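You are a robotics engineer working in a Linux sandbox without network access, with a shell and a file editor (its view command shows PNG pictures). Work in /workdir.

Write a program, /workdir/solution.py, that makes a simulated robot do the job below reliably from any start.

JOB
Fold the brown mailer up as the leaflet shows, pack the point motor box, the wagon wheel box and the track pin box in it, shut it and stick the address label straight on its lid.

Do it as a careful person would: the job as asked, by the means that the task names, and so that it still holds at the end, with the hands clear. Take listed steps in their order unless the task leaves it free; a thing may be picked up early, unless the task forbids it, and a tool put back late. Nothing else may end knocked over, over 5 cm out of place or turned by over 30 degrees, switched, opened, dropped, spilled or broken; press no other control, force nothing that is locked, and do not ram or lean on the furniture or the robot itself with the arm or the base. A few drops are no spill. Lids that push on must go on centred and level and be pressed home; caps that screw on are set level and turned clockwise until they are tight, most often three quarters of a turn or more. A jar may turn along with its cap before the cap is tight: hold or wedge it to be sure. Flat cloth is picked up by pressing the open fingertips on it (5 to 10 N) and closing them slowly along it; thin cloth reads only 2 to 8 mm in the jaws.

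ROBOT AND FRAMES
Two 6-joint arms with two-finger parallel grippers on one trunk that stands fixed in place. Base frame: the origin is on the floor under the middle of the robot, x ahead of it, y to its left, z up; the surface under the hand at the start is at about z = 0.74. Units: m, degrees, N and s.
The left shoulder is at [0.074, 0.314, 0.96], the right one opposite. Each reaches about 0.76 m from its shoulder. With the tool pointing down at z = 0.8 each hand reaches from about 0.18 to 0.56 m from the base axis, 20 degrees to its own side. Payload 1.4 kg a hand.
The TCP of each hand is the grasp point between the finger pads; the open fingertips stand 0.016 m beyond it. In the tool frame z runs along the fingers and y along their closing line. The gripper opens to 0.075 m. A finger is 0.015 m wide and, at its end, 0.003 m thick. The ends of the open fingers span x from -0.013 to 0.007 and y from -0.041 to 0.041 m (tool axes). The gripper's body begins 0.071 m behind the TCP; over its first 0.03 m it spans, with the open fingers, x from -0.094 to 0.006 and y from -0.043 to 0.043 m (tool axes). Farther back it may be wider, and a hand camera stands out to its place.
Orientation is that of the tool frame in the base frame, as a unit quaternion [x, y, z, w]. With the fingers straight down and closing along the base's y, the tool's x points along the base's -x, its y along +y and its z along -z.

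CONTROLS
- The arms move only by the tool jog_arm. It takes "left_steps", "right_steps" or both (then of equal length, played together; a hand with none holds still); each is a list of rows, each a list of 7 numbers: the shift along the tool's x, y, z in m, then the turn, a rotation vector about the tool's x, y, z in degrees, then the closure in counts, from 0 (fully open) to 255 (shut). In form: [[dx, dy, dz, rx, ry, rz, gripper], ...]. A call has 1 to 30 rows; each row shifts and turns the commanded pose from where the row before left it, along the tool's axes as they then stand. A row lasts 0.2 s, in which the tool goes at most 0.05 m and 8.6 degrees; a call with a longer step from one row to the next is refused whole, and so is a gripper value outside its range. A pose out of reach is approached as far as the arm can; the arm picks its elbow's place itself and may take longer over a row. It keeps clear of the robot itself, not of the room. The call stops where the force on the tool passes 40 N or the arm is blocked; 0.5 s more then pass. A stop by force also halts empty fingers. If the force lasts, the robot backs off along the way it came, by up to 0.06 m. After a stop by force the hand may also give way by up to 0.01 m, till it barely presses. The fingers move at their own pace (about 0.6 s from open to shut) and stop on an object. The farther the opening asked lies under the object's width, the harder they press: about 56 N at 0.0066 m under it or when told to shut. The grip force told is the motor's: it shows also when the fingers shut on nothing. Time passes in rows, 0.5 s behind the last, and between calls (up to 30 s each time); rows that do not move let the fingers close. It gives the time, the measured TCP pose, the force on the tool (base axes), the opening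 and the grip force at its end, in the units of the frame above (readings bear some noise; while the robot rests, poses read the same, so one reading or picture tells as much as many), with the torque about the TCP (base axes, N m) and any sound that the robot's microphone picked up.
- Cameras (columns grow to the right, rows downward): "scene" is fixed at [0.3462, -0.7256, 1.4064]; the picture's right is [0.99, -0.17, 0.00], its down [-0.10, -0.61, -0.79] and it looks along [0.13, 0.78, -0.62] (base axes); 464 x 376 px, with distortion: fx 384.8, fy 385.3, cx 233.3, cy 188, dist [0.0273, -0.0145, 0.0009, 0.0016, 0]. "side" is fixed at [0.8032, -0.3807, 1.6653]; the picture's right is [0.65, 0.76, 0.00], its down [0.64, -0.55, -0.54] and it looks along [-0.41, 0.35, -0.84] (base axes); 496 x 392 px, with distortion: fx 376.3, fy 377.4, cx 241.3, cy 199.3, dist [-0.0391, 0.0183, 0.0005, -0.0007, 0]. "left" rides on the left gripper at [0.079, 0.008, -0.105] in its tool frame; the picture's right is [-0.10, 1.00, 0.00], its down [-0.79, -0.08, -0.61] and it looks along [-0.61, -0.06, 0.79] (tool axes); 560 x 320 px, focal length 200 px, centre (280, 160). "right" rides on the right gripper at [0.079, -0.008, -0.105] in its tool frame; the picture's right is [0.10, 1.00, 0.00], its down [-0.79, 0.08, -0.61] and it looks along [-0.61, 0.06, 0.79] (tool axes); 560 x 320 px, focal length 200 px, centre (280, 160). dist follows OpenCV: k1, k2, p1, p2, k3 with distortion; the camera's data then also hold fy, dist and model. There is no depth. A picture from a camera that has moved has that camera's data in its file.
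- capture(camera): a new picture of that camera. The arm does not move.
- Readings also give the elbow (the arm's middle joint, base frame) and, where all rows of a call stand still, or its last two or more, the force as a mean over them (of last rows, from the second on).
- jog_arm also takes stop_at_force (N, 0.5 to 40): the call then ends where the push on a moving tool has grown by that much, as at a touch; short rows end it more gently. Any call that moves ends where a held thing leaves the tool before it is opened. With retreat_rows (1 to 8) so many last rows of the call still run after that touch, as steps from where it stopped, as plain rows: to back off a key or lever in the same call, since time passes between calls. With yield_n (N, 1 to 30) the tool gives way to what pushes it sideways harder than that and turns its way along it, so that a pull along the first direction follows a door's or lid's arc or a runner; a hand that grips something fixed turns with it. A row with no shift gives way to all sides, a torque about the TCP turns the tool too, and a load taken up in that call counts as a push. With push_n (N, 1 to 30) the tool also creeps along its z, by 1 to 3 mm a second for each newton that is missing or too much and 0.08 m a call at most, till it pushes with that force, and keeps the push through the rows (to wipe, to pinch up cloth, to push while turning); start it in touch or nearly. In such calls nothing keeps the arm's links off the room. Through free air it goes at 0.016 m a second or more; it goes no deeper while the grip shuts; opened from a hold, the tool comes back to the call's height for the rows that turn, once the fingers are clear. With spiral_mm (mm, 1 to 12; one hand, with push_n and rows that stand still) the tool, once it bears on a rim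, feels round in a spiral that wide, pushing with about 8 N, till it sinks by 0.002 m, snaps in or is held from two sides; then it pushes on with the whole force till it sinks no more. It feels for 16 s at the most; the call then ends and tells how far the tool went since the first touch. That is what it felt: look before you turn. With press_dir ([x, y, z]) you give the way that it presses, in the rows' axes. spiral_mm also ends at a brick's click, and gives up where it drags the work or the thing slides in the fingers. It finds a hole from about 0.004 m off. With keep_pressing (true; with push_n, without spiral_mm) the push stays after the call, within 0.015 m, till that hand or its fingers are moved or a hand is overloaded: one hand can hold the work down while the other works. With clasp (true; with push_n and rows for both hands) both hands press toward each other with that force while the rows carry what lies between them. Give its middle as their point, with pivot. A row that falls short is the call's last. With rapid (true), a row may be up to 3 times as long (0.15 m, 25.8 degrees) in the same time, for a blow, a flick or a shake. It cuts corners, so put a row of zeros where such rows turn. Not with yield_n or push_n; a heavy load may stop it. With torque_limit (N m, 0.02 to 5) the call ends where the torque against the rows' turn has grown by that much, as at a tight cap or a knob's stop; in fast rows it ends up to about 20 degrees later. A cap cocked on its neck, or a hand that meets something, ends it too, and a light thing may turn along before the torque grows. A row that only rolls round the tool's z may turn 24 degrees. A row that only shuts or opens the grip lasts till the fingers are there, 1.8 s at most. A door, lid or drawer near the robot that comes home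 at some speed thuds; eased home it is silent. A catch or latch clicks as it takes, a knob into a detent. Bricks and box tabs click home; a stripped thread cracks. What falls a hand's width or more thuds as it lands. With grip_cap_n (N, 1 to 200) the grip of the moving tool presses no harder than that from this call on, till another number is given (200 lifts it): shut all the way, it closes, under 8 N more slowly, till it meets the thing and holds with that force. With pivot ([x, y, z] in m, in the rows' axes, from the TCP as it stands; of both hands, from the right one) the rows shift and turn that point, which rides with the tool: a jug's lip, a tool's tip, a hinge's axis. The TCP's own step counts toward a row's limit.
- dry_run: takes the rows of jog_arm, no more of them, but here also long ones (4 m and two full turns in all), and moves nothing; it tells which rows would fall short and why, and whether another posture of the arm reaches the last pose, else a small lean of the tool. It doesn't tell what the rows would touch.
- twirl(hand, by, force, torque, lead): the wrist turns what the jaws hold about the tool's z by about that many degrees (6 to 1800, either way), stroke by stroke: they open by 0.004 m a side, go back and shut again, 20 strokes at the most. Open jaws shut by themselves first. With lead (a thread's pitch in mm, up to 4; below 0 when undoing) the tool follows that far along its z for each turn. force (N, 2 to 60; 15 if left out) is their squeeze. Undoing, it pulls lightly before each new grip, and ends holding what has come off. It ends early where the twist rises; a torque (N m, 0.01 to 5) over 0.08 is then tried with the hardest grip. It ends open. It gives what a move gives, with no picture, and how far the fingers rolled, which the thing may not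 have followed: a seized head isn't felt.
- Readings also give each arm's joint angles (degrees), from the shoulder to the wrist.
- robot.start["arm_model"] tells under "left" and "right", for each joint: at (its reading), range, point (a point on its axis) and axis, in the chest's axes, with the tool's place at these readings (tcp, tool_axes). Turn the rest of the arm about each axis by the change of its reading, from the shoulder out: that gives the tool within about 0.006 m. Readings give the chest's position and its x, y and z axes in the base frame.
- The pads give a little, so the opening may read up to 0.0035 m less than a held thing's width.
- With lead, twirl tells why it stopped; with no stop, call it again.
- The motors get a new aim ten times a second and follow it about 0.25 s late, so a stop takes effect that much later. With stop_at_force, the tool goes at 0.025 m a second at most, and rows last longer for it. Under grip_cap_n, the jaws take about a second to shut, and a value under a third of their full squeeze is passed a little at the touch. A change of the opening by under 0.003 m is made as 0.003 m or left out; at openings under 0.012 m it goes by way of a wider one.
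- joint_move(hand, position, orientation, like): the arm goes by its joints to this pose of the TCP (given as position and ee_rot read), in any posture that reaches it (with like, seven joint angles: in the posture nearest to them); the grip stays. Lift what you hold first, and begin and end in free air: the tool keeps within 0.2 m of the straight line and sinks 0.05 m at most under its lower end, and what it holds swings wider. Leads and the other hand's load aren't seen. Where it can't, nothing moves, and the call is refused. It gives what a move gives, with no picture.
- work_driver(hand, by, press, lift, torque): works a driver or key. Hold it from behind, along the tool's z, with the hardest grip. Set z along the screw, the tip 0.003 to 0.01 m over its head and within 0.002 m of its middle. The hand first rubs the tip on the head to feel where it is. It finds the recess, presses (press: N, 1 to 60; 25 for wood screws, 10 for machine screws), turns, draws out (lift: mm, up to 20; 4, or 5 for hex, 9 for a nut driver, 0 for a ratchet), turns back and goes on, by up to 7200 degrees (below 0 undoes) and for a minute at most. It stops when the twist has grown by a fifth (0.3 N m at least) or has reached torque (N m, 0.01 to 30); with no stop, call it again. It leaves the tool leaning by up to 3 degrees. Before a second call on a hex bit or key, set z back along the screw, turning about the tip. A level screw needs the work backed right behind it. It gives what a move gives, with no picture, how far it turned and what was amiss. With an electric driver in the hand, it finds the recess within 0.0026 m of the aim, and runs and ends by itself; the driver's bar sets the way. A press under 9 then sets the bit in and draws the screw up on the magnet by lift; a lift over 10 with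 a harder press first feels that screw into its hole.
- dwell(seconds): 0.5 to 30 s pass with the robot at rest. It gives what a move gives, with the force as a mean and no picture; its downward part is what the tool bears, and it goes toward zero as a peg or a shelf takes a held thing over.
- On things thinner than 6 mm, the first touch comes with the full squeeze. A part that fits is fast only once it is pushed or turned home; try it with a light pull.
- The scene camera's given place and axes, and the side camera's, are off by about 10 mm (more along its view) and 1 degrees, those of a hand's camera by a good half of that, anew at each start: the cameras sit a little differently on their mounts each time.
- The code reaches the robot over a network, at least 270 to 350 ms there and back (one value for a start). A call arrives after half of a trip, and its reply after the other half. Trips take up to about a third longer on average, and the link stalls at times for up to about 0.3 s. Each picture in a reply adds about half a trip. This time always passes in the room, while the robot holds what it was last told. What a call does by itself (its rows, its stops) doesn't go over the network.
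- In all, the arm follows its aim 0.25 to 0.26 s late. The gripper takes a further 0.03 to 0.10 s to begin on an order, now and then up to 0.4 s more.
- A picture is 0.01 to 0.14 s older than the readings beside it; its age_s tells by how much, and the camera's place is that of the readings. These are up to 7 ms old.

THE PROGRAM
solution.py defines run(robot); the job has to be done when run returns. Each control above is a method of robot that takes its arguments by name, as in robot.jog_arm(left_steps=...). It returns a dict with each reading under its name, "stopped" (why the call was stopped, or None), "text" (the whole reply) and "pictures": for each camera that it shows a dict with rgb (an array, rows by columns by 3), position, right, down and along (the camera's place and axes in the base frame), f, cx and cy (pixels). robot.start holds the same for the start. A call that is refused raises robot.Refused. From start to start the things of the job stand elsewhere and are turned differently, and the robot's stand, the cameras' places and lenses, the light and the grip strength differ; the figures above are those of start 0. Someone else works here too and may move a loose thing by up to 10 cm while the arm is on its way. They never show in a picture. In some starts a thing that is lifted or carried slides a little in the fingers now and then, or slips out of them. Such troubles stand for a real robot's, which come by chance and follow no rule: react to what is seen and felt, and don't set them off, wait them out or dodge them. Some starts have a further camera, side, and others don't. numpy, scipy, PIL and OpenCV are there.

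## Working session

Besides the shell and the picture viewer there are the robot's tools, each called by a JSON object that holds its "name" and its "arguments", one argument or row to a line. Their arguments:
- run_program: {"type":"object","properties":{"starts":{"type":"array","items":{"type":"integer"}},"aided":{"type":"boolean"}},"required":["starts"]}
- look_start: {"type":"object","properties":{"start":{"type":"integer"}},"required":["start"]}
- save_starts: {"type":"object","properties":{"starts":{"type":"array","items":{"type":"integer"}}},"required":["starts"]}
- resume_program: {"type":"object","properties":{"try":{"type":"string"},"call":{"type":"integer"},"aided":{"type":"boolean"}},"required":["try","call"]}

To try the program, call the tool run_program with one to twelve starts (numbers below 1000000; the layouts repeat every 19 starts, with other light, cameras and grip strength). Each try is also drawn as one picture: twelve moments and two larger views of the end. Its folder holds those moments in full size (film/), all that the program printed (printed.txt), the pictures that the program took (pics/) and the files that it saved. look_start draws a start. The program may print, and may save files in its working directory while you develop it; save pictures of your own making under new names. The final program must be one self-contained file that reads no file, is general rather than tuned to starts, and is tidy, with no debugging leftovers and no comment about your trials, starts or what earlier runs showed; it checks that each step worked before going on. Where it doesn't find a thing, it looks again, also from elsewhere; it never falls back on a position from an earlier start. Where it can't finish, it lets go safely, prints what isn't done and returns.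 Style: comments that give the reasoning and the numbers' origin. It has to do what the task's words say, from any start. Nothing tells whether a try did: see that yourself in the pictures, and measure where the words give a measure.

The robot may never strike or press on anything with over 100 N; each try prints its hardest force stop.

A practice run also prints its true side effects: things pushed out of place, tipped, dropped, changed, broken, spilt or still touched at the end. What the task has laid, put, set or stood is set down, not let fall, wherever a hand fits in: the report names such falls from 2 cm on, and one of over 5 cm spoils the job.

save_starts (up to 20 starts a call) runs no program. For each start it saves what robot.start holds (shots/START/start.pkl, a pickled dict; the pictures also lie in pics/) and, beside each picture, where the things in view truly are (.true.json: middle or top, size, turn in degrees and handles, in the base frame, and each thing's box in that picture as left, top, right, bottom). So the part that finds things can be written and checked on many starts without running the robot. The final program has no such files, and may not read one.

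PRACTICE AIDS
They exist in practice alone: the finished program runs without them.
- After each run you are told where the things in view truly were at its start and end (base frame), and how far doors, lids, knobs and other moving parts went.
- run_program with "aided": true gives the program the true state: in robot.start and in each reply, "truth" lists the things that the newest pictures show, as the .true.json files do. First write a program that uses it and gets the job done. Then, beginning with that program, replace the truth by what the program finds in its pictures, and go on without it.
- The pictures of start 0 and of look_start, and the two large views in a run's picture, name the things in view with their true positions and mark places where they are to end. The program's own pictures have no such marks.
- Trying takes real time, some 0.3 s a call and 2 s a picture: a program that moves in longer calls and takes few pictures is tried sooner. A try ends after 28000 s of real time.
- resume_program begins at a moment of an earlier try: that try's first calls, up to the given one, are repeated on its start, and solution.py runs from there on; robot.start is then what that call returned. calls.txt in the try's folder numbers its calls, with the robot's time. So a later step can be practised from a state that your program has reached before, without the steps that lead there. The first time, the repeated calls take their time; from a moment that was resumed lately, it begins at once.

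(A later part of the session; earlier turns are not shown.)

View /workdir/v/a.png

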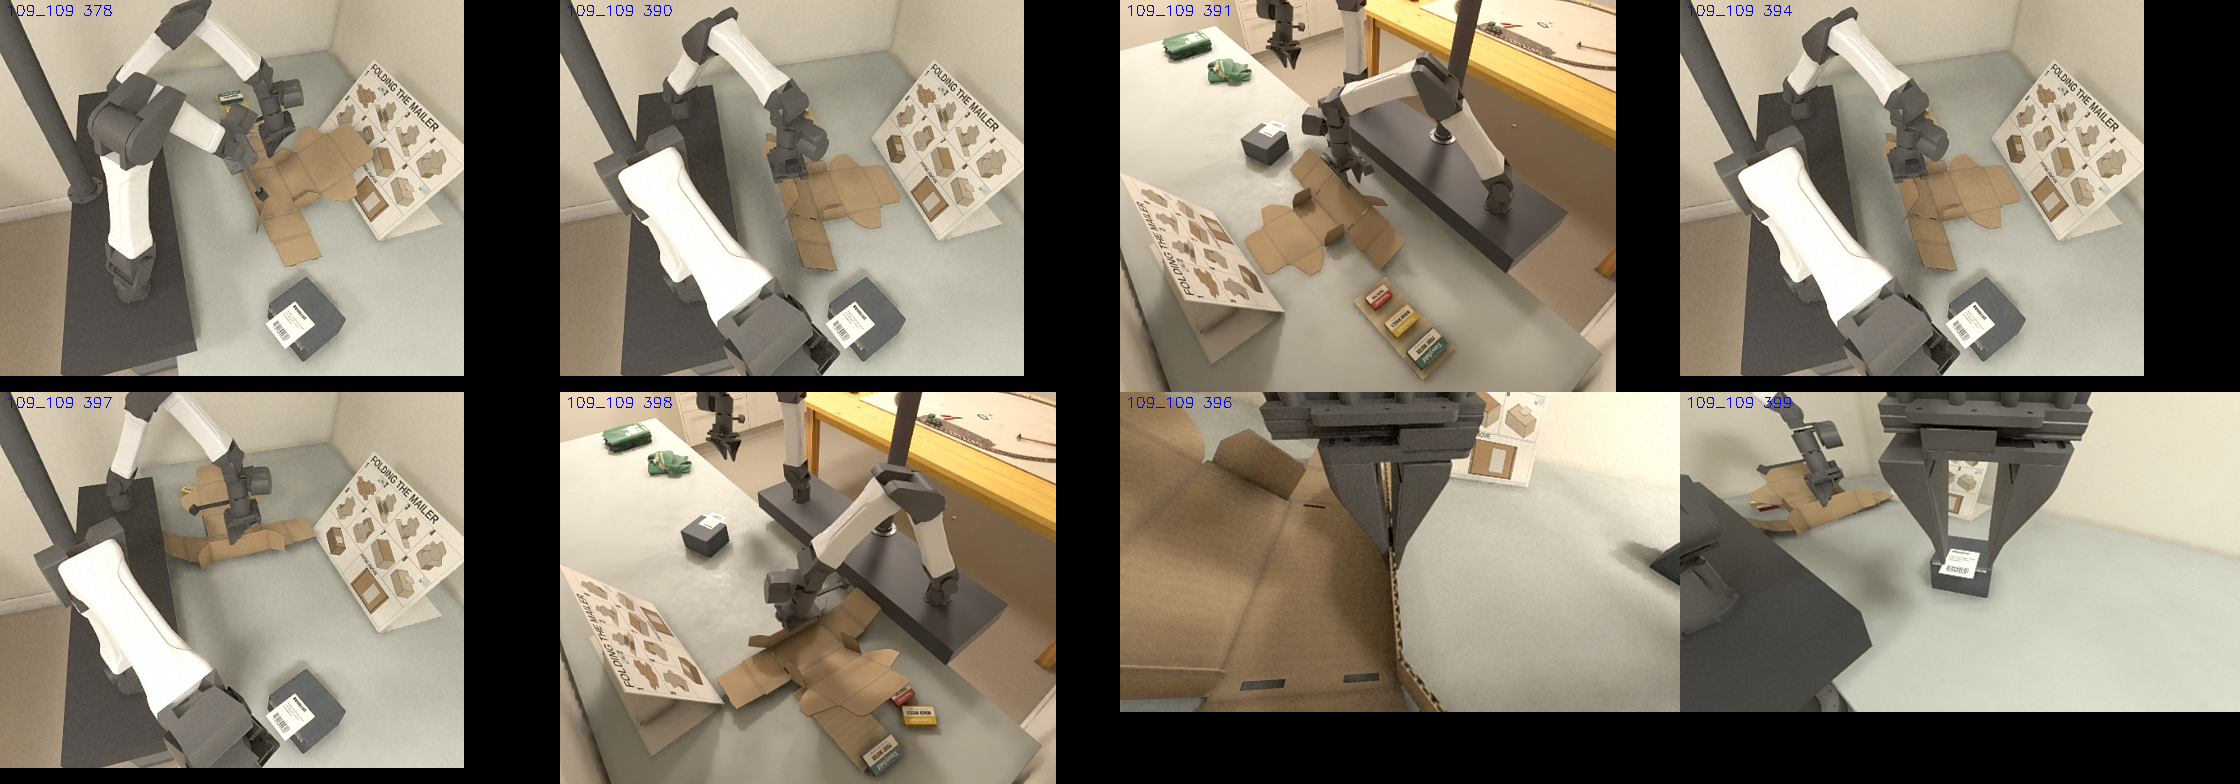

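```bash
cd /workdir && wc -l src/*.py
```

```text
   210 src/a_geom.py
   406 src/b_arm.py
    58 src/c_mailer.py
   193 src/d2_things.py
   344 src/d_see.py
   113 src/e_room.py
   376 src/f_job.py
   365 src/g_tray.py
   236 src/h_sides.py
   139 src/i_pack.py
   275 src/j_close.py
   126 src/k_label.py
    21 src/l_run.py
  2862 total
```

```bash
cd /workdir && cat src/g_tray.py
```

```text
# ---------------------------------------------------------------- folding the tray

FINGERS_ON_CARD = tuple("fingers " + name for name in PANELS)


def shift_mailer(job, choose, move):
    """Bring the mailer to the place that `choose` picks, by the given way of moving it."""
    def check():
        job.see()
        return np.linalg.norm(gap(job.frame, choose()) * (1, 1, 1, 1, 1, 3)) < 9

    if choose() is not job.frame:
        job.insist("moving the mailer", lambda: move(job, choose()), check)


def slide(job, goal):
    """Move the blank by fingertips pressed on its side walls, which still lie flat.

    A fingertip grips card only a little better than card grips the table. So one hand drives and
    presses hard; the other is only a light pivot, for as long as the blank has to turn.
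    """
    spots = {hand: (0, 128 * k, 0) for hand, k in SIDE.items()}
    pivot, driver = sorted(HANDS, key=lambda h: np.linalg.norm(carry(goal, spots[h]) - carry(job.frame, spots[h])))
    rig, arm = job.rig, job.arms[driver]

    def turned():
        return about(carry(job.frame, spots[pivot]), UP, gap(job.frame, goal)[5]) @ job.frame

    def press(hand, force, frames):
        k = SIDE[hand]
        keys = [tool((x, k * 128, 0), (forward, -12 * k), -facing * k)
                for x, forward, facing in product((0, 20, -20, 40), (12, 0, -10, 25), (0, 40, 80, 110))]
        mailers = [Mailer(frame, job.angles) for frame in frames]
        key = job.feasible(hand, [(T, [(raised(m.frame @ T, 16), m) for m in mailers]) for T in keys], 0)
        job.approach(hand, lambda: raised(job.frame @ key, 16 + job.tilt(key[0, 3])), 0)
        job.press(hand, raised(job.frame @ key, CARD + 1), force)

    def drive(target):
        """The soft wrist trails by up to 30 mm and digs in or eases off as it does: hence short, watched steps."""
        for _ in range(10):
            tip = carry(arm.now(), TIP)
            on_card = carry(inverse(job.frame), tip)
            way = carry(target(), on_card) - tip
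            if np.linalg.norm(way) < 4 or not covers(driver + " outer", on_card[None, :2], 3)[0]:
                return
            share = min(1, 28 / np.linalg.norm(way))
            step = share * way + np.clip((arm.force[2] - 14) / 3, -2.5, 5) * UP
            stopped = rig.go(driver, pose(step) @ arm.true(arm.aim_q), speed=50, slack=20, may_stop=True)
            job.mailer = Mailer(between(job.frame, target(), 0.7 * share), job.angles)
            job.see()
            if stopped:
                return

    turning = abs(gap(job.frame, goal)[5]) > 1.5
    if turning:
        press(pivot, 5, [job.frame])
    # The command leads the hand; toward the robot's stand the fingertip's creep on the card counts as well.
    way = unit(carry(goal, spots[driver]) - carry(job.frame, spots[driver]))
    press(driver, 14, [job.frame, turned(), goal, pose(30 * way + (min(50 * way[0], 0), 0, 0)) @ goal])
    if turning:
        drive(turned)
        job.lift(pivot)
    drive(lambda: goal)
    job.lift(driver)


class Flap:
    """A panel that is raised off the table: a frame on its crease, the side (y) that it lies to, and its width."""

    def __init__(self, job, name, hand, x, y, yaw, side, width):
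        self.job, self.name, self.hand, self.side, self.width = job, name, hand, side, width
        self.on_mailer = level(x, y, yaw, 0)

    @property
    def crease(self):
        return self.job.frame @ self.on_mailer

    def key(self, out, z, lean, pitch, on):
        """The hand across the crease, leaning outward, with its point `on` so far out and up."""
        return self.crease @ fork((0, self.side * out, z), -self.side * lean, pitch, 0, on)


def nip(job, flap):
    """Give a flat flap its first few degrees.

    No finger gets under card that lies on the table. So one fingertip stands hard on the crease,
    the other is squeezed against the cut edge, and the hand rocks about the first.
    """
    rig, hand, k, r, top = job.rig, flap.hand, flap.side, flap.width, 31.0
    arm, opening = job.arms[hand], min(r + 3, OPEN)
    outer, inner = TIP + (0, k * opening / 2, 0), TIP - (0, k * (opening / 2 + 1.5), 0)
    pitch = job.feasible(hand, [(p, [(flap.key(r, 2, a, p, outer), job.mailer) for a in (6, -top)]) for p in (0, 7, 14)],
                         int(opening), FINGERS_ON_CARD, spare=25)
    edge = np.array([np.interp(pitch, (0, 3), (0, 5)), 0, 0])       # pitched, the tip stands on its corner

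    job.approach(hand, lambda: flap.key(r + 6, 12, 6, pitch, outer), opening)
    rig.touch(hand, flap.key(r + 6, 0, 6, pitch, outer + edge), outer + edge)
    rig.go(hand, flap.key(r + 6, 0.5, 6, pitch, outer + edge), flap.key(r - 1.5, 0.5, 6, pitch, outer + edge), speed=20, on=outer)
    stance = flap.key(r - 1, 0, np.degrees(CARD / opening), pitch, outer + edge)
    rig.go(hand, arm.pressing(stance, -8 * UP, TIP), arm.pressing(stance, -24 * UP, 0.8 * inner + 0.2 * outer), speed=25)
    for less in (6, 9, 12, 15):     # beyond about 8 N the inner tip would slip
        rig.grasp(hand, opening - less, may_stop=True)
        if arm.squeeze > 4.5:
            break

    def rocked(angle):
        T = about(carry(stance, inner), flap.crease[:3, 0], k * angle) @ stance
        return arm.pressing(T, -np.interp(angle, (0, 14), (24, 14)) * UP, inner)

    rig.go(hand, *map(rocked, np.linspace(0, top, 4)[1:]), speed=25, on=inner, slack=25, may_stop=True)
    rig.go(hand, rocked(0.4 * top), speed=25, on=inner, slack=25, may_stop=True)
    rig.grasp(hand, min(opening + 4, OPEN))
    here, away = arm.now(), k * flap.crease[:3, 1]
    rig.go(hand, here, pose(4 * away + 6 * UP) @ here, pose(6 * away + 25 * UP) @ here, speed=40, slack=25)
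    job.see(hand, {flap.name: (-1, 20)}, least=2, doubt=1.2)


def fold_key(flap, angle, top, opening, lean, pitches):
    """The hand whose outer pad carries the flap at this angle, on the way from where it rests to `top`."""
    r = flap.width
    depth = np.clip((r * sind(flap.job.angles[flap.name]) - 1) / cosd(lean), 6, 14)
    # At first the flap's edge rests on the pad; once the flap is steeper than the finger, the tip bears on its face.
    steep = angle > 90 - lean
    out = r - np.interp(angle, (90 - lean, 110 - lean), (depth, max(depth, 13))) if steep else r
    return flap.key(out * cosd(angle) + CARD / 2 * sind(angle), out * sind(angle) + CARD / 2 * (1 - cosd(angle)),
                    np.interp(angle, (90 - lean, max(top, 100)), (lean, 0)), np.interp(angle, (15, 85), pitches),
                    TIP + (0, flap.side * opening / 2, 0 if steep else -depth))


def fold(job, flap, top, spots, opening, force, pitches=(0, 0)):
    """Get a finger under a flap that stands off the table, and bend it over to `top`; the other hand holds the blank down."""
    rig, hand, k, arm = job.rig, flap.hand, flap.side, job.arms[flap.hand]
    pad, rest = TIP + (0, k * opening / 2, 0), job.angles[flap.name]
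    angles = np.linspace(max(rest, np.degrees(5.8 / flap.width)), top, 2 + int((top - rest) / 14))

    def outside(lean, out, up):
        return pose(k * out * flap.crease[:3, 1] + up * UP) @ fold_key(flap, angles[0], top, opening, lean, pitches)

    def pushed(angle, force):
        """Low down, 1.5 N more keep the pad against the edge, which it lifts by friction."""
        push = (0, -k * (force * sind(angle) + 1.5 * cosd(angle) * (angle < 60)), force * cosd(angle))
        return arm.pressing(key(angle), flap.crease[:3, :3] @ push, pad)

    def key(angle):
        return fold_key(flap, angle, top, opening, lean, pitches)

    pitches = job.feasible(hand, [(p, [(fold_key(flap, top, top, opening, 28, p), job.mailer.folded({flap.name: top}))])
                                  for p in np.add.outer((0, 8, 16), pitches)], opening, FINGERS_ON_CARD)
    lean = job.feasible(hand, [(a, [(outside(a, 14, 0), job.mailer)]) for a in (28, 24, 20, 15)], opening, FINGERS_ON_CARD)
    job.hold(other_hand(hand), spots, 23, [key(a) for a in angles[::-3]], [{flap.name: a} for a in angles[::-3]])
    job.approach(hand, lambda: outside(lean, 14, 12), opening)
    rig.skim(hand, outside(lean, 10, 0))
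    rig.go(hand, outside(lean, -1.5, 0), speed=50, on=pad)
    rig.go(hand, *(pushed(a, force * min(1, 0.5 + (a - rest) / 60)) for a in angles[1:]), speed=60, on=pad)
    if top > 130:       # now a degree is a mm, so the blank's slip and the wrist's give are taken out
        job.expect({flap.name: top - 8})
        job.see(other_hand(hand))
        for _ in range(3):
            rig.go(hand, pose(carry(key(top), pad) - carry(arm.now(), pad)) @ arm.true(arm.aim_q), speed=30, on=pad)
    rig.go(hand, *(pushed(a, 0) for a in np.linspace(top, kept(top) - 15, 5)), speed=80, on=pad)
    job.expect({flap.name: kept(top)})
    rig.go(hand, pose(5 * k * flap.crease[:3, 1] + 40 * UP) @ arm.true(arm.aim_q), slack=20)
    job.lift(other_hand(hand))


def kept(peak):
    """The angle that this card keeps after a crease has been bent to `peak`; the rest springs back."""
    return 0.6 * (peak - 12)


def stand_up(job, flap, wanted, least, others=(), **how):
    """Nip and overbend a flat flap until it stands by itself at about the wanted angle."""
    name, tops = flap.name, [10 + wanted / 0.6]

    def act():
        if job.angles[name] < 4:
            nip(job, flap)
        if job.angles[name] > wanted - 25:     # it has fallen short; it must not go too far either
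            tops.append(min(tops[-1] + min((wanted - job.angles[name]) / 0.6, 7), 172))
        if job.angles[name] >= 4:
            fold(job, flap, tops[-1], **how)

    def check():
        job.see(flap.hand, {name: (0, 106), **dict.fromkeys(others, (-50, 6))}, least=3 if others else 2, doubt=2.5)
        return job.angles[name] >= least

    job.insist(f"folding the {name} panel", act, check, 6)


def ear_flap(job, hand):
    return Flap(job, hand + " back ear", hand, 87, SIDE[hand] * EAR_Y, 0, SIDE[hand], 52.1)


def ear_key(job, back, pitch, at=(95, 36)):
    """The right hand on the upright right back ear, by which the back wall is turned."""
    ear = unfold({"back": back, "right back ear": 90})["right back ear"]
    return job.frame @ fork(carry(ear, (at[0], -EAR_Y - at[1], CARD / 2)), 0, pitch, 0, (3, 0, 7))


def stroke(job, peak, at=(95, 36), pitches=range(55, 20, -3)):
    """Pinch the ear and pitch the hand with it: the grip is rigid, so the wall turns and the floor stays down.

    The wall gets as near to `peak` as the hand's pitch allows. Returns the poses by the wall's angle, and that angle.
    """
    rig, start = job.rig, job.angles["back"]

    def pitch(angle, choices):
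        options = [(p, [(withdrawn(ear_key(job, angle, p, at), d), job.mailer.folded({"back": angle})) for d in (0, 10)]) for p in choices]
        return job.feasible("right", options, 10, ("fingers right back ear", "fingers back", "fingers right outer"), 5, 0)

    last = pitch(peak, pitches)
    first = pitch(start, np.arange(max(last - peak + start, -24), last + 4, 3))
    peak = min(peak, start + last - first)

    def key(angle):
        return ear_key(job, angle, first + angle - start, at)

    job.approach("right", lambda: withdrawn(key(start), 35), 22, ranges={"back": (start - 6, start + 6)} if start else {})
    start = job.angles["back"]
    rig.go("right", key(start))
    rig.settle("right")
    rig.pinch("right", 0.8, 4.5)
    job.busy.add("right")
    rig.go("right", *(raised(key(a), -1) for a in np.linspace(start, peak, 8)[1:]), speed=50)
    job.expect({"back": peak})
    return key, peak


def raise_back(job):
    """Bend the back wall until it rests at over 33 degrees: less, and the lid's weight would tip the blank."""
    peaks = [0]

    def act():
        if job.angles["back"] > 20 and job.frame[0, 3] < 325:      # the raised lid now clears the leaflet
            shift_mailer(job, lambda: job.station((345, 0, 0), (10, 50, 7)), slide)
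        if job.tipped:
            job.hold("left", [(-30, 125), (-30, 60), (0, 140)], 10, [ear_key(job, a, a - 40) for a in (30, 60, 90)], [{}, {"back": 97}])
        else:
            job.park("left")    # the lid's wing swings up through where that hand has been holding
        key, peak = stroke(job, 97)
        peaks.append(peak)
        rest = 24 + 0.48 * (peak - 59)      # less than card keeps, for the lid hangs on it
        job.rig.go("right", *(raised(key(a), -1) for a in np.linspace(peak, rest, 5)[1:]), speed=50)
        job.expect({"back": rest})
        job.release("right", 16, 35)
        job.lift(*job.busy)

    def check():
        job.see("right", {"back": (0, 48)}, least=2, doubt=1)
        return job.angles["back"] > (33 if peaks[-1] > 94 else 38)

    job.insist("raising the back wall", act, check, 6)


def raise_front(job):
    """First up, with the floor held down close to the crease; then over, with the holding hand out of the wall's way."""
    hand = "left" if job.frame[1, 3] > -5 else "right"
    k, how, ears = SIDE[hand], {"opening": 30, "force": 4, "pitches": (10, 40)}, [h + " front ear" for h in HANDS]
    stand_up(job, Flap(job, "front", hand, -HALF_X, 35 * k, -90 * k, -k, 72.6), 55, 35,
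             spots=[(x, -k * y) for y in (35, 50) for x in (-15, -5, 5)], **how)
    stand_up(job, Flap(job, "front", hand, -HALF_X, -20 * k, -90 * k, -k, 72.6), 88.5, 86.5, ears,
             spots=[(x, -k * y) for y in (110, 130) for x in (25, 10, 40)], **how)
    # Both ears have dragged over the table and lean out alike; one that is badly seen passes for straight.
    job.expect(dict.fromkeys(ears, min(job.angles[name] for name in ears)))


def front_ear_key(job, hand, angle, out=37.0):
    """From above on a front ear, with the camera toward its crease, so that the last joint turns it."""
    k = SIDE[hand]
    ear = job.mailer.folded({hand + " front ear": angle}).panel(hand + " front ear")
    return ear @ astride((-HALF_X - 47, k * (EAR_Y + out), CARD / 2), (1, 0, 0), (0, -k, 0))


def turn_front_ear(job, hand):
    rig, name, k = job.rig, hand + " front ear", SIDE[hand]

    def key(angle):
        return front_ear_key(job, hand, angle)

    def act():
        # The wrist does not turn as far back as the ear stands, so the closing jaws first gather the ear in.
        options = [(a, [(key(a), job.mailer)]) for a in max(job.angles[name], 0) + np.arange(0, 45, 4)]
        first, top = 4 + job.feasible(hand, options, 12, FINGERS_ON_CARD), 162

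        def over():
            return pose(carry(front_ear_key(job, hand, job.angles[name], 34), TIP) - carry(key(first), TIP)) @ key(first)

        if other_hand(hand) not in job.busy:
            job.hold(other_hand(hand), [(0, -k * 130), (-15, -k * 150)], 16, [key(a) for a in (first, 60, 110, 140, top)],
                     [{}, {"back": 90}])
        job.lift(*job.busy & {hand})    # not before, for with an ear in the blank would tip
        span = (-50 if job.angles[name] < 30 else job.angles[name] - 20, job.angles[name] + 20)
        job.approach(hand, lambda: withdrawn(over(), 45), 50, ranges={name: span}, doubt=4)
        rig.go(hand, over(), (key(first), 12), speed=50)
        rig.pinch(hand, 0.8, 4.5)
        rig.go(hand, *map(key, np.linspace(first, top, 13)[1:]))
        rig.wait(1)
        rig.go(hand, *map(key, np.linspace(top, 90, 7)[1:]))
        job.expect({name: 90})
        job.release(hand)

    def check():
        job.see(hand, {"front": (76, 100), name: (-50, 110)}, least=2)
        return job.angles[name] > 82

    job.insist(f"turning the {name} in", act, check)


def take_front(job, hand, goal, y=24, pitches=(0, 15, 30, -15)):
    """Pinch the upright front wall, in a way that reaches to the goal as well; returns the hand's pose on the mailer."""
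    k, ends = SIDE[hand], (job.mailer, Mailer(goal, job.angles))
    keys = [unfold(job.angles)["front"] @ astride((-HALF_X - 48, y * k, CARD / 2), (cosd(p), -k * sind(p), 0), (0, k, 0)) for p in pitches]
    key = job.feasible(hand, [(T, [(withdrawn(m.frame @ T, d), m) for m in ends for d in (0, 45)]) for T in keys], 48, FINGERS_ON_CARD)
    if not job.busy:
        job.see()
    if job.tipped or job.busy == {hand}:
        job.hold(other_hand(hand), [(20, -k * 140)], 10, [job.frame @ key])
    job.lift(*job.busy & {hand})
    job.approach(hand, lambda: withdrawn(job.frame @ key, 45), 48)     # wide, for the wall may lean by 20 degrees
    job.rig.go(hand, job.frame @ key)
    job.rig.pinch(hand, 0.8, 4.5)
    job.lift(*job.busy)
    job.busy.add(hand)
    return key


def drag(job, goal):
    """Move the mailer by its front wall."""
    hand = HANDS[int(job.frame[1, 3] + goal[1, 3] < -60)]
    key = take_front(job, hand, goal)
    carry_along(job, hand, lambda: job.frame @ key, goal)
    job.release(hand, 36)


def carry_along(job, hand, key, goal):
    """Take the mailer by a wall to the goal, 3 mm off the table: dragged under the arm's weight, the wall would bend."""
    keys, start = [], job.frame
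    for t in (0, 0.25, 0.5, 0.75, 1):
        job.mailer = Mailer(between(start, goal, t), job.angles)
        keys.append(raised(key(), 3))
    job.rig.go(hand, *keys, speed=70)
    job.rig.settle(hand, 1.5)
    job.rig.go(hand, key(), speed=25)


def fold_ends(job):
    """Front and back walls up and the four ears in."""
    nips = [(ear_flap(job, hand).key(58, 0, 28, 0, TIP + (0, k * 27, 0)), 55) for hand, k in SIDE.items()]
    nips = [(inverse(job.frame) @ T, w) for T, w in nips]
    shift_mailer(job, lambda: job.station((345, 0, 0), (18, 40, 7), hands=nips), slide)
    for hand, k in SIDE.items():
        stand_up(job, ear_flap(job, hand), 90, 82, spots=[(90, -k * 45), (40, -k * 50), (30, -k * 125)], opening=50, force=2)
    B_MARK(job, "ears")
    raise_back(job)
    shift_mailer(job, lambda: job.station((430, 0, 0), (12, 45, 7), [{"back": 33}], front=138), slide)
    job.expect({"back": job.angles["back"] - 4})    # the jolts of sliding let the lid sink
    B_MARK(job, "back")
    raise_front(job)
    B_MARK(job, "front")
    shift_mailer(job, lambda: side_station(job, "left", -10), drag)
    for hand in HANDS:
        turn_front_ear(job, hand)
    B_MARK(job, "twisted")
```

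```bash
cd /workdir && cat src/f_job.py
```

```text
# ---------------------------------------------------------------- what is known, and the basic moves

SAG = 5.5       # degrees by which the back wall stands steeper when the floor is flat than when the blank is tipped
LOOKOUTS = ((420, 330, 0), (340, 200, -50), (330, 400, 50), (520, 250, -60), (400, 60, -75), (330, 120, -120))


class Job:
    """What is known of the table, and the moves that every step is made of."""

    def __init__(self, robot):
        self.rig = Rig(robot)
        self.arms = self.rig.arms
        self.mailer, self.tipped = None, False
        self.edge = 0.0             # the table reaches at least this near the robot
        self.boxes, self.label, self.board, self.leaflet = other_things()
        self.rests = {}
        self.busy = set()           # hands that hold the mailer and must stay

    @property
    def frame(self):
        return self.mailer.frame

    @property
    def angles(self):
        return self.mailer.angles

    def expect(self, angles):
        self.mailer = self.mailer.folded(angles)

    def obstacles(self):
        things = (*self.boxes, self.label, self.board, self.leaflet)
        return {t.name: (t.solid, t.frame) for t in things if t.frame is not None}

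    def world(self, mailer=None):
        return {**self.obstacles(), **(panels_of(mailer or self.lying(self.tipped)) if self.mailer else {})}

    def cameras(self, first=None):
        return list(dict.fromkeys([first or "scene", *self.rig.fixed, *HANDS]))

    # ---- looking

    def lying(self, tipped):
        """While its back wall is half up, the blank may tip back until the lid lies on the table."""
        return self.mailer.folded({"floor": self.angles["back"] - SAG, "back": 0}) if tipped else self.mailer

    def see(self, first=None, ranges=None, least=1, doubt=2.0):
        """Fit the mailer anew, taking one camera after another until its place and the angles with these ranges are certain.

        What a hand's camera shows of that arm's error becomes its trim, so that hand and mailer
        agree where they are about to meet.
        """
        ranges, cameras = ranges or {}, self.cameras(first)

        def measured(tipped, frame):
            wanted = {"floor" if tipped and name == "back" else name: span for name, span in ranges.items()}
            return measure(views, Mailer(frame, self.lying(tipped).angles), wanted)

        def lid_down():
            return fit.angles["back"] < 8 < self.angles["back"] - 7 and fit.angles["floor"] < 10

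        views = [self.rig.look(camera) for camera in cameras[:least - 1]]
        for camera in cameras[least - 1:]:
            views.append(self.rig.look(camera))
            fit = measured(self.tipped, self.frame)
            if fit.met > 70 and fit.share > 0.6 and not lid_down() and all(fit.doubt[c] < doubt and n > 10 for c, n in fit.leads.items()):
                break
        else:
            for tipped in (False, True)[:1 + (15 < self.angles["back"] < 50)]:
                if (fit.share < 0.7 or lid_down()) and tipped != self.tipped:
                    fit = max(fit, measured(tipped, self.frame), key=lambda f: f.score)
                if fit.share < 0.55:    # it has been pushed, or someone has moved it
                    shape = self.lying(tipped)
                    moved = max((fit_mailer(views, Mailer(frame, shape.angles), (12, 12, 0, 0, 0, 5), only=~moved_by(ranges))
                                 for frame in mailer_thing(shape).places(views)), key=lambda f: f.score, default=fit)
                    fit = max(fit, measured(tipped, moved.frame), key=lambda f: f.score)
            if fit.share < 0.4 or fit.met < 60:
                raise Trouble("the mailer is not to be seen in the shape expected")
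        for view, found in zip(views, fit.cameras):
            if view.hand and view.hand not in self.busy:
                self.arms[view.hand].trim = found @ inverse(view.pose) @ self.arms[view.hand].trim
        self.mailer = Mailer(fit.frame, {**self.angles, **{c: fit.angles[c] for name in fit.leads for c in alike(name, 0)}, "floor": 0})
        self.tipped = fit.angles["floor"] > 10
        if self.tipped:
            self.expect({"back": fit.angles["floor"] + SAG})
        return fit

    def spot(self, thing, hand, fixed=False):
        """Find a thing where it was, else anywhere; if need be, the hands go to look from other places."""
        views = [self.rig.look(camera) for camera in (self.rig.fixed if fixed else [hand])]
        rise = 2 * (thing in self.boxes and not fixed)      # a box may lie on something else than its board
        if thing.frame is not None and thing.find(views, thing.frame, rise) and thing.quality > 0.55:
            return
        views += [] if fixed else [self.rig.look(camera) for camera in self.rig.fixed]
        for spy, target in [(None, None)] + [(h, tool((x, y * SIDE[h], 920), (15, 0), facing * SIDE[h]))
                                              for h in (hand, other_hand(hand)) for x, y, facing in LOOKOUTS]:
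            if spy and spy not in self.busy:
                q, miss = self.arms[spy].reach(target)
                if miss > 10 or min(self.room(spy, q, OPEN).values()) < 15:
                    continue
                self.travel(spy, target, OPEN)
                views = [self.rig.look(camera) for camera in (spy, *self.rig.fixed)]
            if thing.find(views):
                return
        raise Trouble(f"the {thing.name} is nowhere to be seen")

    # ---- moving through free air

    def room(self, hand, q, opening):
        return Posture(self.arms[hand], q, opening).room(self.world(), Posture(self.arms[other_hand(hand)]))

    def travel(self, hand, target, opening=None, like=None, yielding=False):
        """Go round everything to a pose; the other hand makes way if it has to and is free to."""
        arm, other = self.arms[hand], other_hand(hand)
        opening = arm.grip if opening is None else opening
        if np.linalg.norm(gap(arm.true(arm.aim_q), target)) > 70:
            arm.trim = np.eye(4)
        goal, miss = arm.reach(target) if like is None else arm.solve(target, like)
        if miss > 15:
            raise Trouble(f"the {hand} hand cannot reach {np.round(target[:3, 3])}")
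        for guard in (0, 12, 24):
            arm.unbias()
            way, stays = None, yielding or other in self.busy or self.parked(other)
            if stays or self.room(hand, goal, opening)["other arm"] > 70:
                ways = (route(arm, goal, opening, self.world(), Posture(self.arms[other]), guard, keep) for keep in (18, 9)[:1 + stays])
                way = next(filter(None, ways), None)
            if way is None and not stays:
                self.travel(other, self.rest(other), yielding=True)
                continue
            if way is None:
                break
            stopped = self.rig.play({hand: self.rig.thin(arm, [(q, opening) for q in way])}, may_stop=True)
            if not stopped or "blocked" in stopped and np.linalg.norm(gap(arm.now(), target)) < 20:
                return
            if "reach" not in stopped:
                raise Trouble(f"the {hand} arm was stopped on its way: {stopped}")
        raise Trouble(f"the {hand} hand finds no free way to {np.round(target[:3, 3])}")

    def rest(self, hand):
        """Where a hand waits: aside, facing the mailer, and hiding the least of it from the fixed cameras."""
        if hand not in self.rests:
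            arm, k = self.arms[hand], SIDE[hand]
            eyes = np.array([View(self.rig.robot.start["pictures"][c]).told[:3, 3] for c in self.rig.fixed])[:, None, None]
            rays = unit(block(range(280, 560, 40), range(-180, 181, 60), [780])[:, None] - eyes)

            def hidden(T):
                balls, radii = arm.links(arm.reach(T)[0])
                balls, radii = np.r_[balls, [carry(T, (-30, 0, -80))]], np.r_[radii, 70]
                return (np.linalg.norm(cross(rays, balls - eyes), axis=-1) < radii + 10).any(-1).mean()

            self.rests[hand] = min((tool((x, k * y, 950), (20 * cosd(facing), -20 * k * sind(facing)), -facing * k) for x, y, facing in
                                    ((320, 370, 65), (270, 470, 50), (200, 540, 30), (440, 400, 70))), key=lambda T: round(8 * hidden(T)))
        return self.rests[hand]

    def parked(self, hand):
        return np.linalg.norm(gap(self.arms[hand].now(), self.rest(hand))) < 50

    def park(self, *hands):
        for hand in hands or HANDS:
            if not self.parked(hand):
                self.travel(hand, self.rest(hand))

    def approach(self, hand, key, opening, like=None, thing=None, **looking):
        """Go to the pose that `key` gives for the mailer, or the thing, as it then is, and look again from there."""
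        for _ in range(3):
            target = key()
            self.travel(hand, target, opening, like)
            arrived = self.arms[hand].aim_q
            if thing:
                self.spot(thing, hand)      # which may send the hand off to look
            else:
                self.see(hand, **looking)
            if self.arms[hand].aim_q is arrived and np.linalg.norm(gap(target, key())) < 12:
                self.rig.go(hand, key(), slack=15)
                return self.rig.settle(hand)
        raise Trouble("it does not stay where it was seen")

    def rating(self, hand, keys, opening, ignore=(), enough=8.0, spare=12.0):
        """The least room, up to enough, that a hand has at these (pose, mailer); it counts against them if they are barely in reach."""
        arm = self.arms[hand]
        worst, q = enough, arm.reach(keys[0][0])[0]
        for target, mailer in keys:
            q, miss = arm.solve(target, q)
            farther = arm.solve(pose(spare * unit((target[:3, 3] - arm.points[0]) * (1, 1, 0))) @ target, q)[1]
            room = Posture(arm, q, opening).room(self.world(mailer))
            worst = min(worst, enough - miss - farther / 3 + 0.5, *(v for n, v in room.items() if not n.startswith(("fingers table", *ignore))))
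        return worst

    def feasible(self, hand, options, opening, ignore=(), enough=8.0, spare=12.0):
        """The first of the options (value, keys) that has enough room, else the best."""
        rated = []
        for value, keys in options:
            rated.append((self.rating(hand, keys, opening, ignore, enough, spare), value))
            if rated[-1][0] >= enough:
                break
        return max(rated, key=lambda r: r[0])[1]

    # ---- holding and letting go

    def hold(self, hand, spots, force, against, shapes=({},), z=CARD + 1):
        """Press the card down with the shut fingertips, in a posture that leaves room for the other hand's poses."""
        arm, other, k = self.arms[hand], self.arms[other_hand(hand)], SIDE[hand]
        q = other.reach(against[0])[0]
        postures = [Posture(other, q := other.solve(T, q)[0], 50) for T in against]
        worlds = [self.world(self.mailer.folded(shape)) for shape in shapes]

        under = ["fingers table"] + ["fingers " + n for n, T in unfold({**self.angles, **shapes[0]}).items() if abs(T[2, 2]) > 0.999]

        def key(choice, up):
            inward, spot, forward, facing = choice
            return self.frame @ tool((*spot, z + up), (forward, -k * inward), -k * facing)

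        def room(choice):
            q, miss = arm.reach(key(choice, 8))
            mine = Posture(arm, q, 0)
            rooms = [v + 12 * (n in under) for world in worlds for n, v in mine.room(world).items()]
            # A nearly straight elbow lurches, and its force readings mean nothing.
            spare = STRETCH * (1 - cosd((q[2] - STRAIGHT) / 2)) - max(arm.overreach(mine.tool), -3)
            return min(20 - miss, spare + 4, *rooms, *(mine.from_arm(p) - 5 for p in postures))

        rated = []
        for choice in product((12, 25, 40), spots, (5, -5, 15, 28), (0, 30, 60, 90)):
            rated.append((room(choice), choice))
            if rated[-1][0] > 16:
                break
        choice = max(rated)[1]
        B_LOG("    hold", round(max(rated)[0]), choice)
        self.approach(hand, lambda: key(choice, 12 + self.tilt(choice[1][0])), 0)
        self.press(hand, key(choice, 0), force)

    def tilt(self, x):
        """How far above the table the floor may stand at this x; a tipped blank leans by up to 37 degrees."""
        return self.tipped * (HALF_X + 10 - x) * 0.75

    def press(self, hand, target, force):
        self.busy.add(hand)
        self.tipped = False
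        self.rig.touch(hand, target, force=force)

    def lift(self, *hands):
        for hand in hands:
            here = self.arms[hand].now()
            self.rig.go(hand, here, raised(here, 25), slack=30, may_stop=True)
            self.busy.discard(hand)
            if self.arms[hand].now()[2, 3] < here[2, 3] + 5:
                raise Trouble(f"the {hand} hand cannot rise")

    def release(self, hand, opening=16, distance=45):
        """Open the jaws and draw the fingers straight back."""
        self.rig.grasp(hand, opening, may_stop=True)
        self.rig.go(hand, withdrawn(self.arms[hand].true(self.arms[hand].aim_q), distance), slack=40)
        self.busy.discard(hand)

    def let_go(self, *hands):
        """After a mishap: free these hands, or both, and take them out of the way."""
        hands = hands or HANDS
        self.busy -= set(hands)
        for hand in hands:
            arm = self.arms[hand]
            arm.load = None
            if not self.parked(hand):
                self.rig.go(hand, (arm.now(), min(arm.opening + 14, OPEN)), may_stop=True, slack=40, grip_cap_n=200)
                here = arm.now()

                def room(way):
                    return sum(min(self.room(hand, arm.solve(pose(t * way) @ here, arm.q)[0], arm.grip).values()) for t in (0.3, 0.6, 1))

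                ways = [45 * unit(a * UP - b * here[:3, 2] + (c, 0, 0)) for a, b, c in ((0.3, 1, 0), (1, 1, 0), (1, 0, 0), (1, 0, 0.7))]
                self.rig.go(hand, pose(max(ways, key=room)) @ here, speed=60, may_stop=True, slack=60)
        for hand in hands:
            try:
                self.park(hand)
            except Trouble:     # hemmed in, as far as is known; above it all there is room
                self.rig.go(hand, raised(self.arms[hand].now(), 90), speed=60, may_stop=True, slack=90)
        self.park(*hands)

    def insist(self, what, act, check, tries=4):
        """Act until the check says that it has worked."""
        upset = False
        for attempt in range(tries + 1):
            try:
                if upset:
                    self.let_go()
                if attempt and check():
                    return
                upset = False
                if attempt < tries:
                    act()
            except (Trouble, self.rig.robot.Refused) as trouble:
                print(f"{what}: {trouble}")
                upset = True
        raise Defeat(what)

    # ---- where to work

    def station(self, nominal, leeway, shapes=({},), hands=(), front=45.0):
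        """A frame near the nominal (x, y, yaw) at which the mailer's shapes and these hand poses (in its frame) clear its neighbours.

        The table must reach `front` mm nearer than its middle. Where the mailer will do as it lies, that is the answer.
        """
        outlines = [np.vstack([carry(T, SLABS[n].points[::3]) for n, T in unfold({**self.angles, **s}).items()]) for s in ({}, *shapes)]
        grips = [carry(T, solid.points[::3]) for T, opening in hands for solid in hand_solids(opening)]
        points, here = np.vstack(outlines + grips), np.r_[self.frame[:2, 3], yaw_of(self.frame)]

        def crowding(place, points, margin):
            return sum(max(margin - solid.distance(carry(inverse(T) @ level(*place), points)).min(), 0) ** 2
                       for solid, T in (*self.obstacles().values(), (STAND, pose((14, 0, 0))))) / 9

        def cost(place):
            on_the_way = sum(crowding(here + t * (place - here), outlines[0], 6) for t in (0.3, 0.65))
            return ((((place - nominal) / leeway) ** 2).sum() + crowding(place, points, 16) + on_the_way
                    + max(self.edge + front - place[0], 0) ** 2 / 16)

        moves = block(*[(-1, 0, 1)] * 3) * leeway
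        place = min([here, *(nominal + 1.5 * moves), *(nominal + np.outer((-4, -3, 3, 4), (0, leeway[1], 0)))], key=cost)
        for scale in (1, 1, 0.5, 0.5, 0.25, 0.25):
            place = min(place + scale * moves, key=cost)
        return self.frame if cost(here) < cost(place) + 1.5 else level(*place)


# ---------------------------------------------------------------- the survey

# Postures from which a hand looks at the blank: shift from the anchor, lean and facing (all for
# the left hand), and opening. They differ in every joint, so that each joint's error shows.
SIGHTS = (((0, 0, 170), (15, -15), -20, 75), ((-20, 50, 110), (0, 0), 0, 0), ((0, 150, 90), (5, -48), 0, 75),
          ((-10, 60, 110), (45, -10), 10, 75), ((40, -30, 110), (30, -10), 30, 0), ((0, 20, 100), (15, -15), -80, 75),
          ((-60, 0, 130), (20, 5), -120, 0), ((60, 40, 90), (35, -25), -40, 75))


def find_neighbours(job, views):
    """Find what lies round the mailer, so that it can be kept clear of."""
    views = [masked(view, job.mailer, PANELS) for view in views]
    for thing in (job.leaflet, *job.boxes, job.board):
        if not thing.find([view for view in views if not view.hand]):
            thing.find(views, lenient=True)
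    job.spot(job.label, "right", fixed=True)
    job.park()


def survey(job):
    """Find the flat blank, and learn from it how the arms and cameras truly stand."""
    rig = job.rig
    job.park("left", "right")
    for _ in range(3):
        views = [rig.look(c) for c in job.cameras()]
        blank = mailer_thing(Mailer(np.eye(4)))
        if not blank.find(views, lenient=True):
            continue
        job.mailer = Mailer(blank.frame)
        job.leaflet.find(views)
        sights = [sight(view, job.mailer) for view in views]
        anchor = np.clip(job.frame[:3, 3], (350, -30, TABLE), (400, 30, TABLE))
        for hand, k in SIDE.items():
            for (x, y, z), lean, facing, opening in SIGHTS:
                target = tool(anchor + (x, k * y, z), (lean[0], k * lean[1]), k * facing)
                q, miss = job.arms[hand].reach(target)
                if miss < 10 and min(job.room(hand, q, opening).values()) > 20:
                    job.travel(hand, target, opening)
                    sights.append(sight(rig.look(hand), job.mailer))
            job.park(hand)
        # The sightings fit together only if the blank has lain still meanwhile.
        again = sight(rig.look("scene"), job.mailer)
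        if not sights[0] or not again or np.linalg.norm(inverse(again[1])[:3, 3] - inverse(sights[0][1])[:3, 3]) > 3:
            continue
        sights = [s for s in sights if s]
        if all(sum(s[0].hand == hand for s in sights) >= 4 for hand in HANDS):
            job.mailer = Mailer(calibrate(rig, sights, job.frame))
            for view, seen, _ in sights:
                view.pose = job.frame @ seen
            find_neighbours(job, [s[0] for s in sights])
            # The blank lay with its nearest corner no more than about 20 mm over the table's edge.
            job.edge = min(carry(T, SLABS[n].points)[:, 0].min() for n, T in zip(PANELS, job.mailer.panels)) + 20
            B_MARK(job, "cal")
            return
    raise Trouble("the flat blank was not seen well enough")
```

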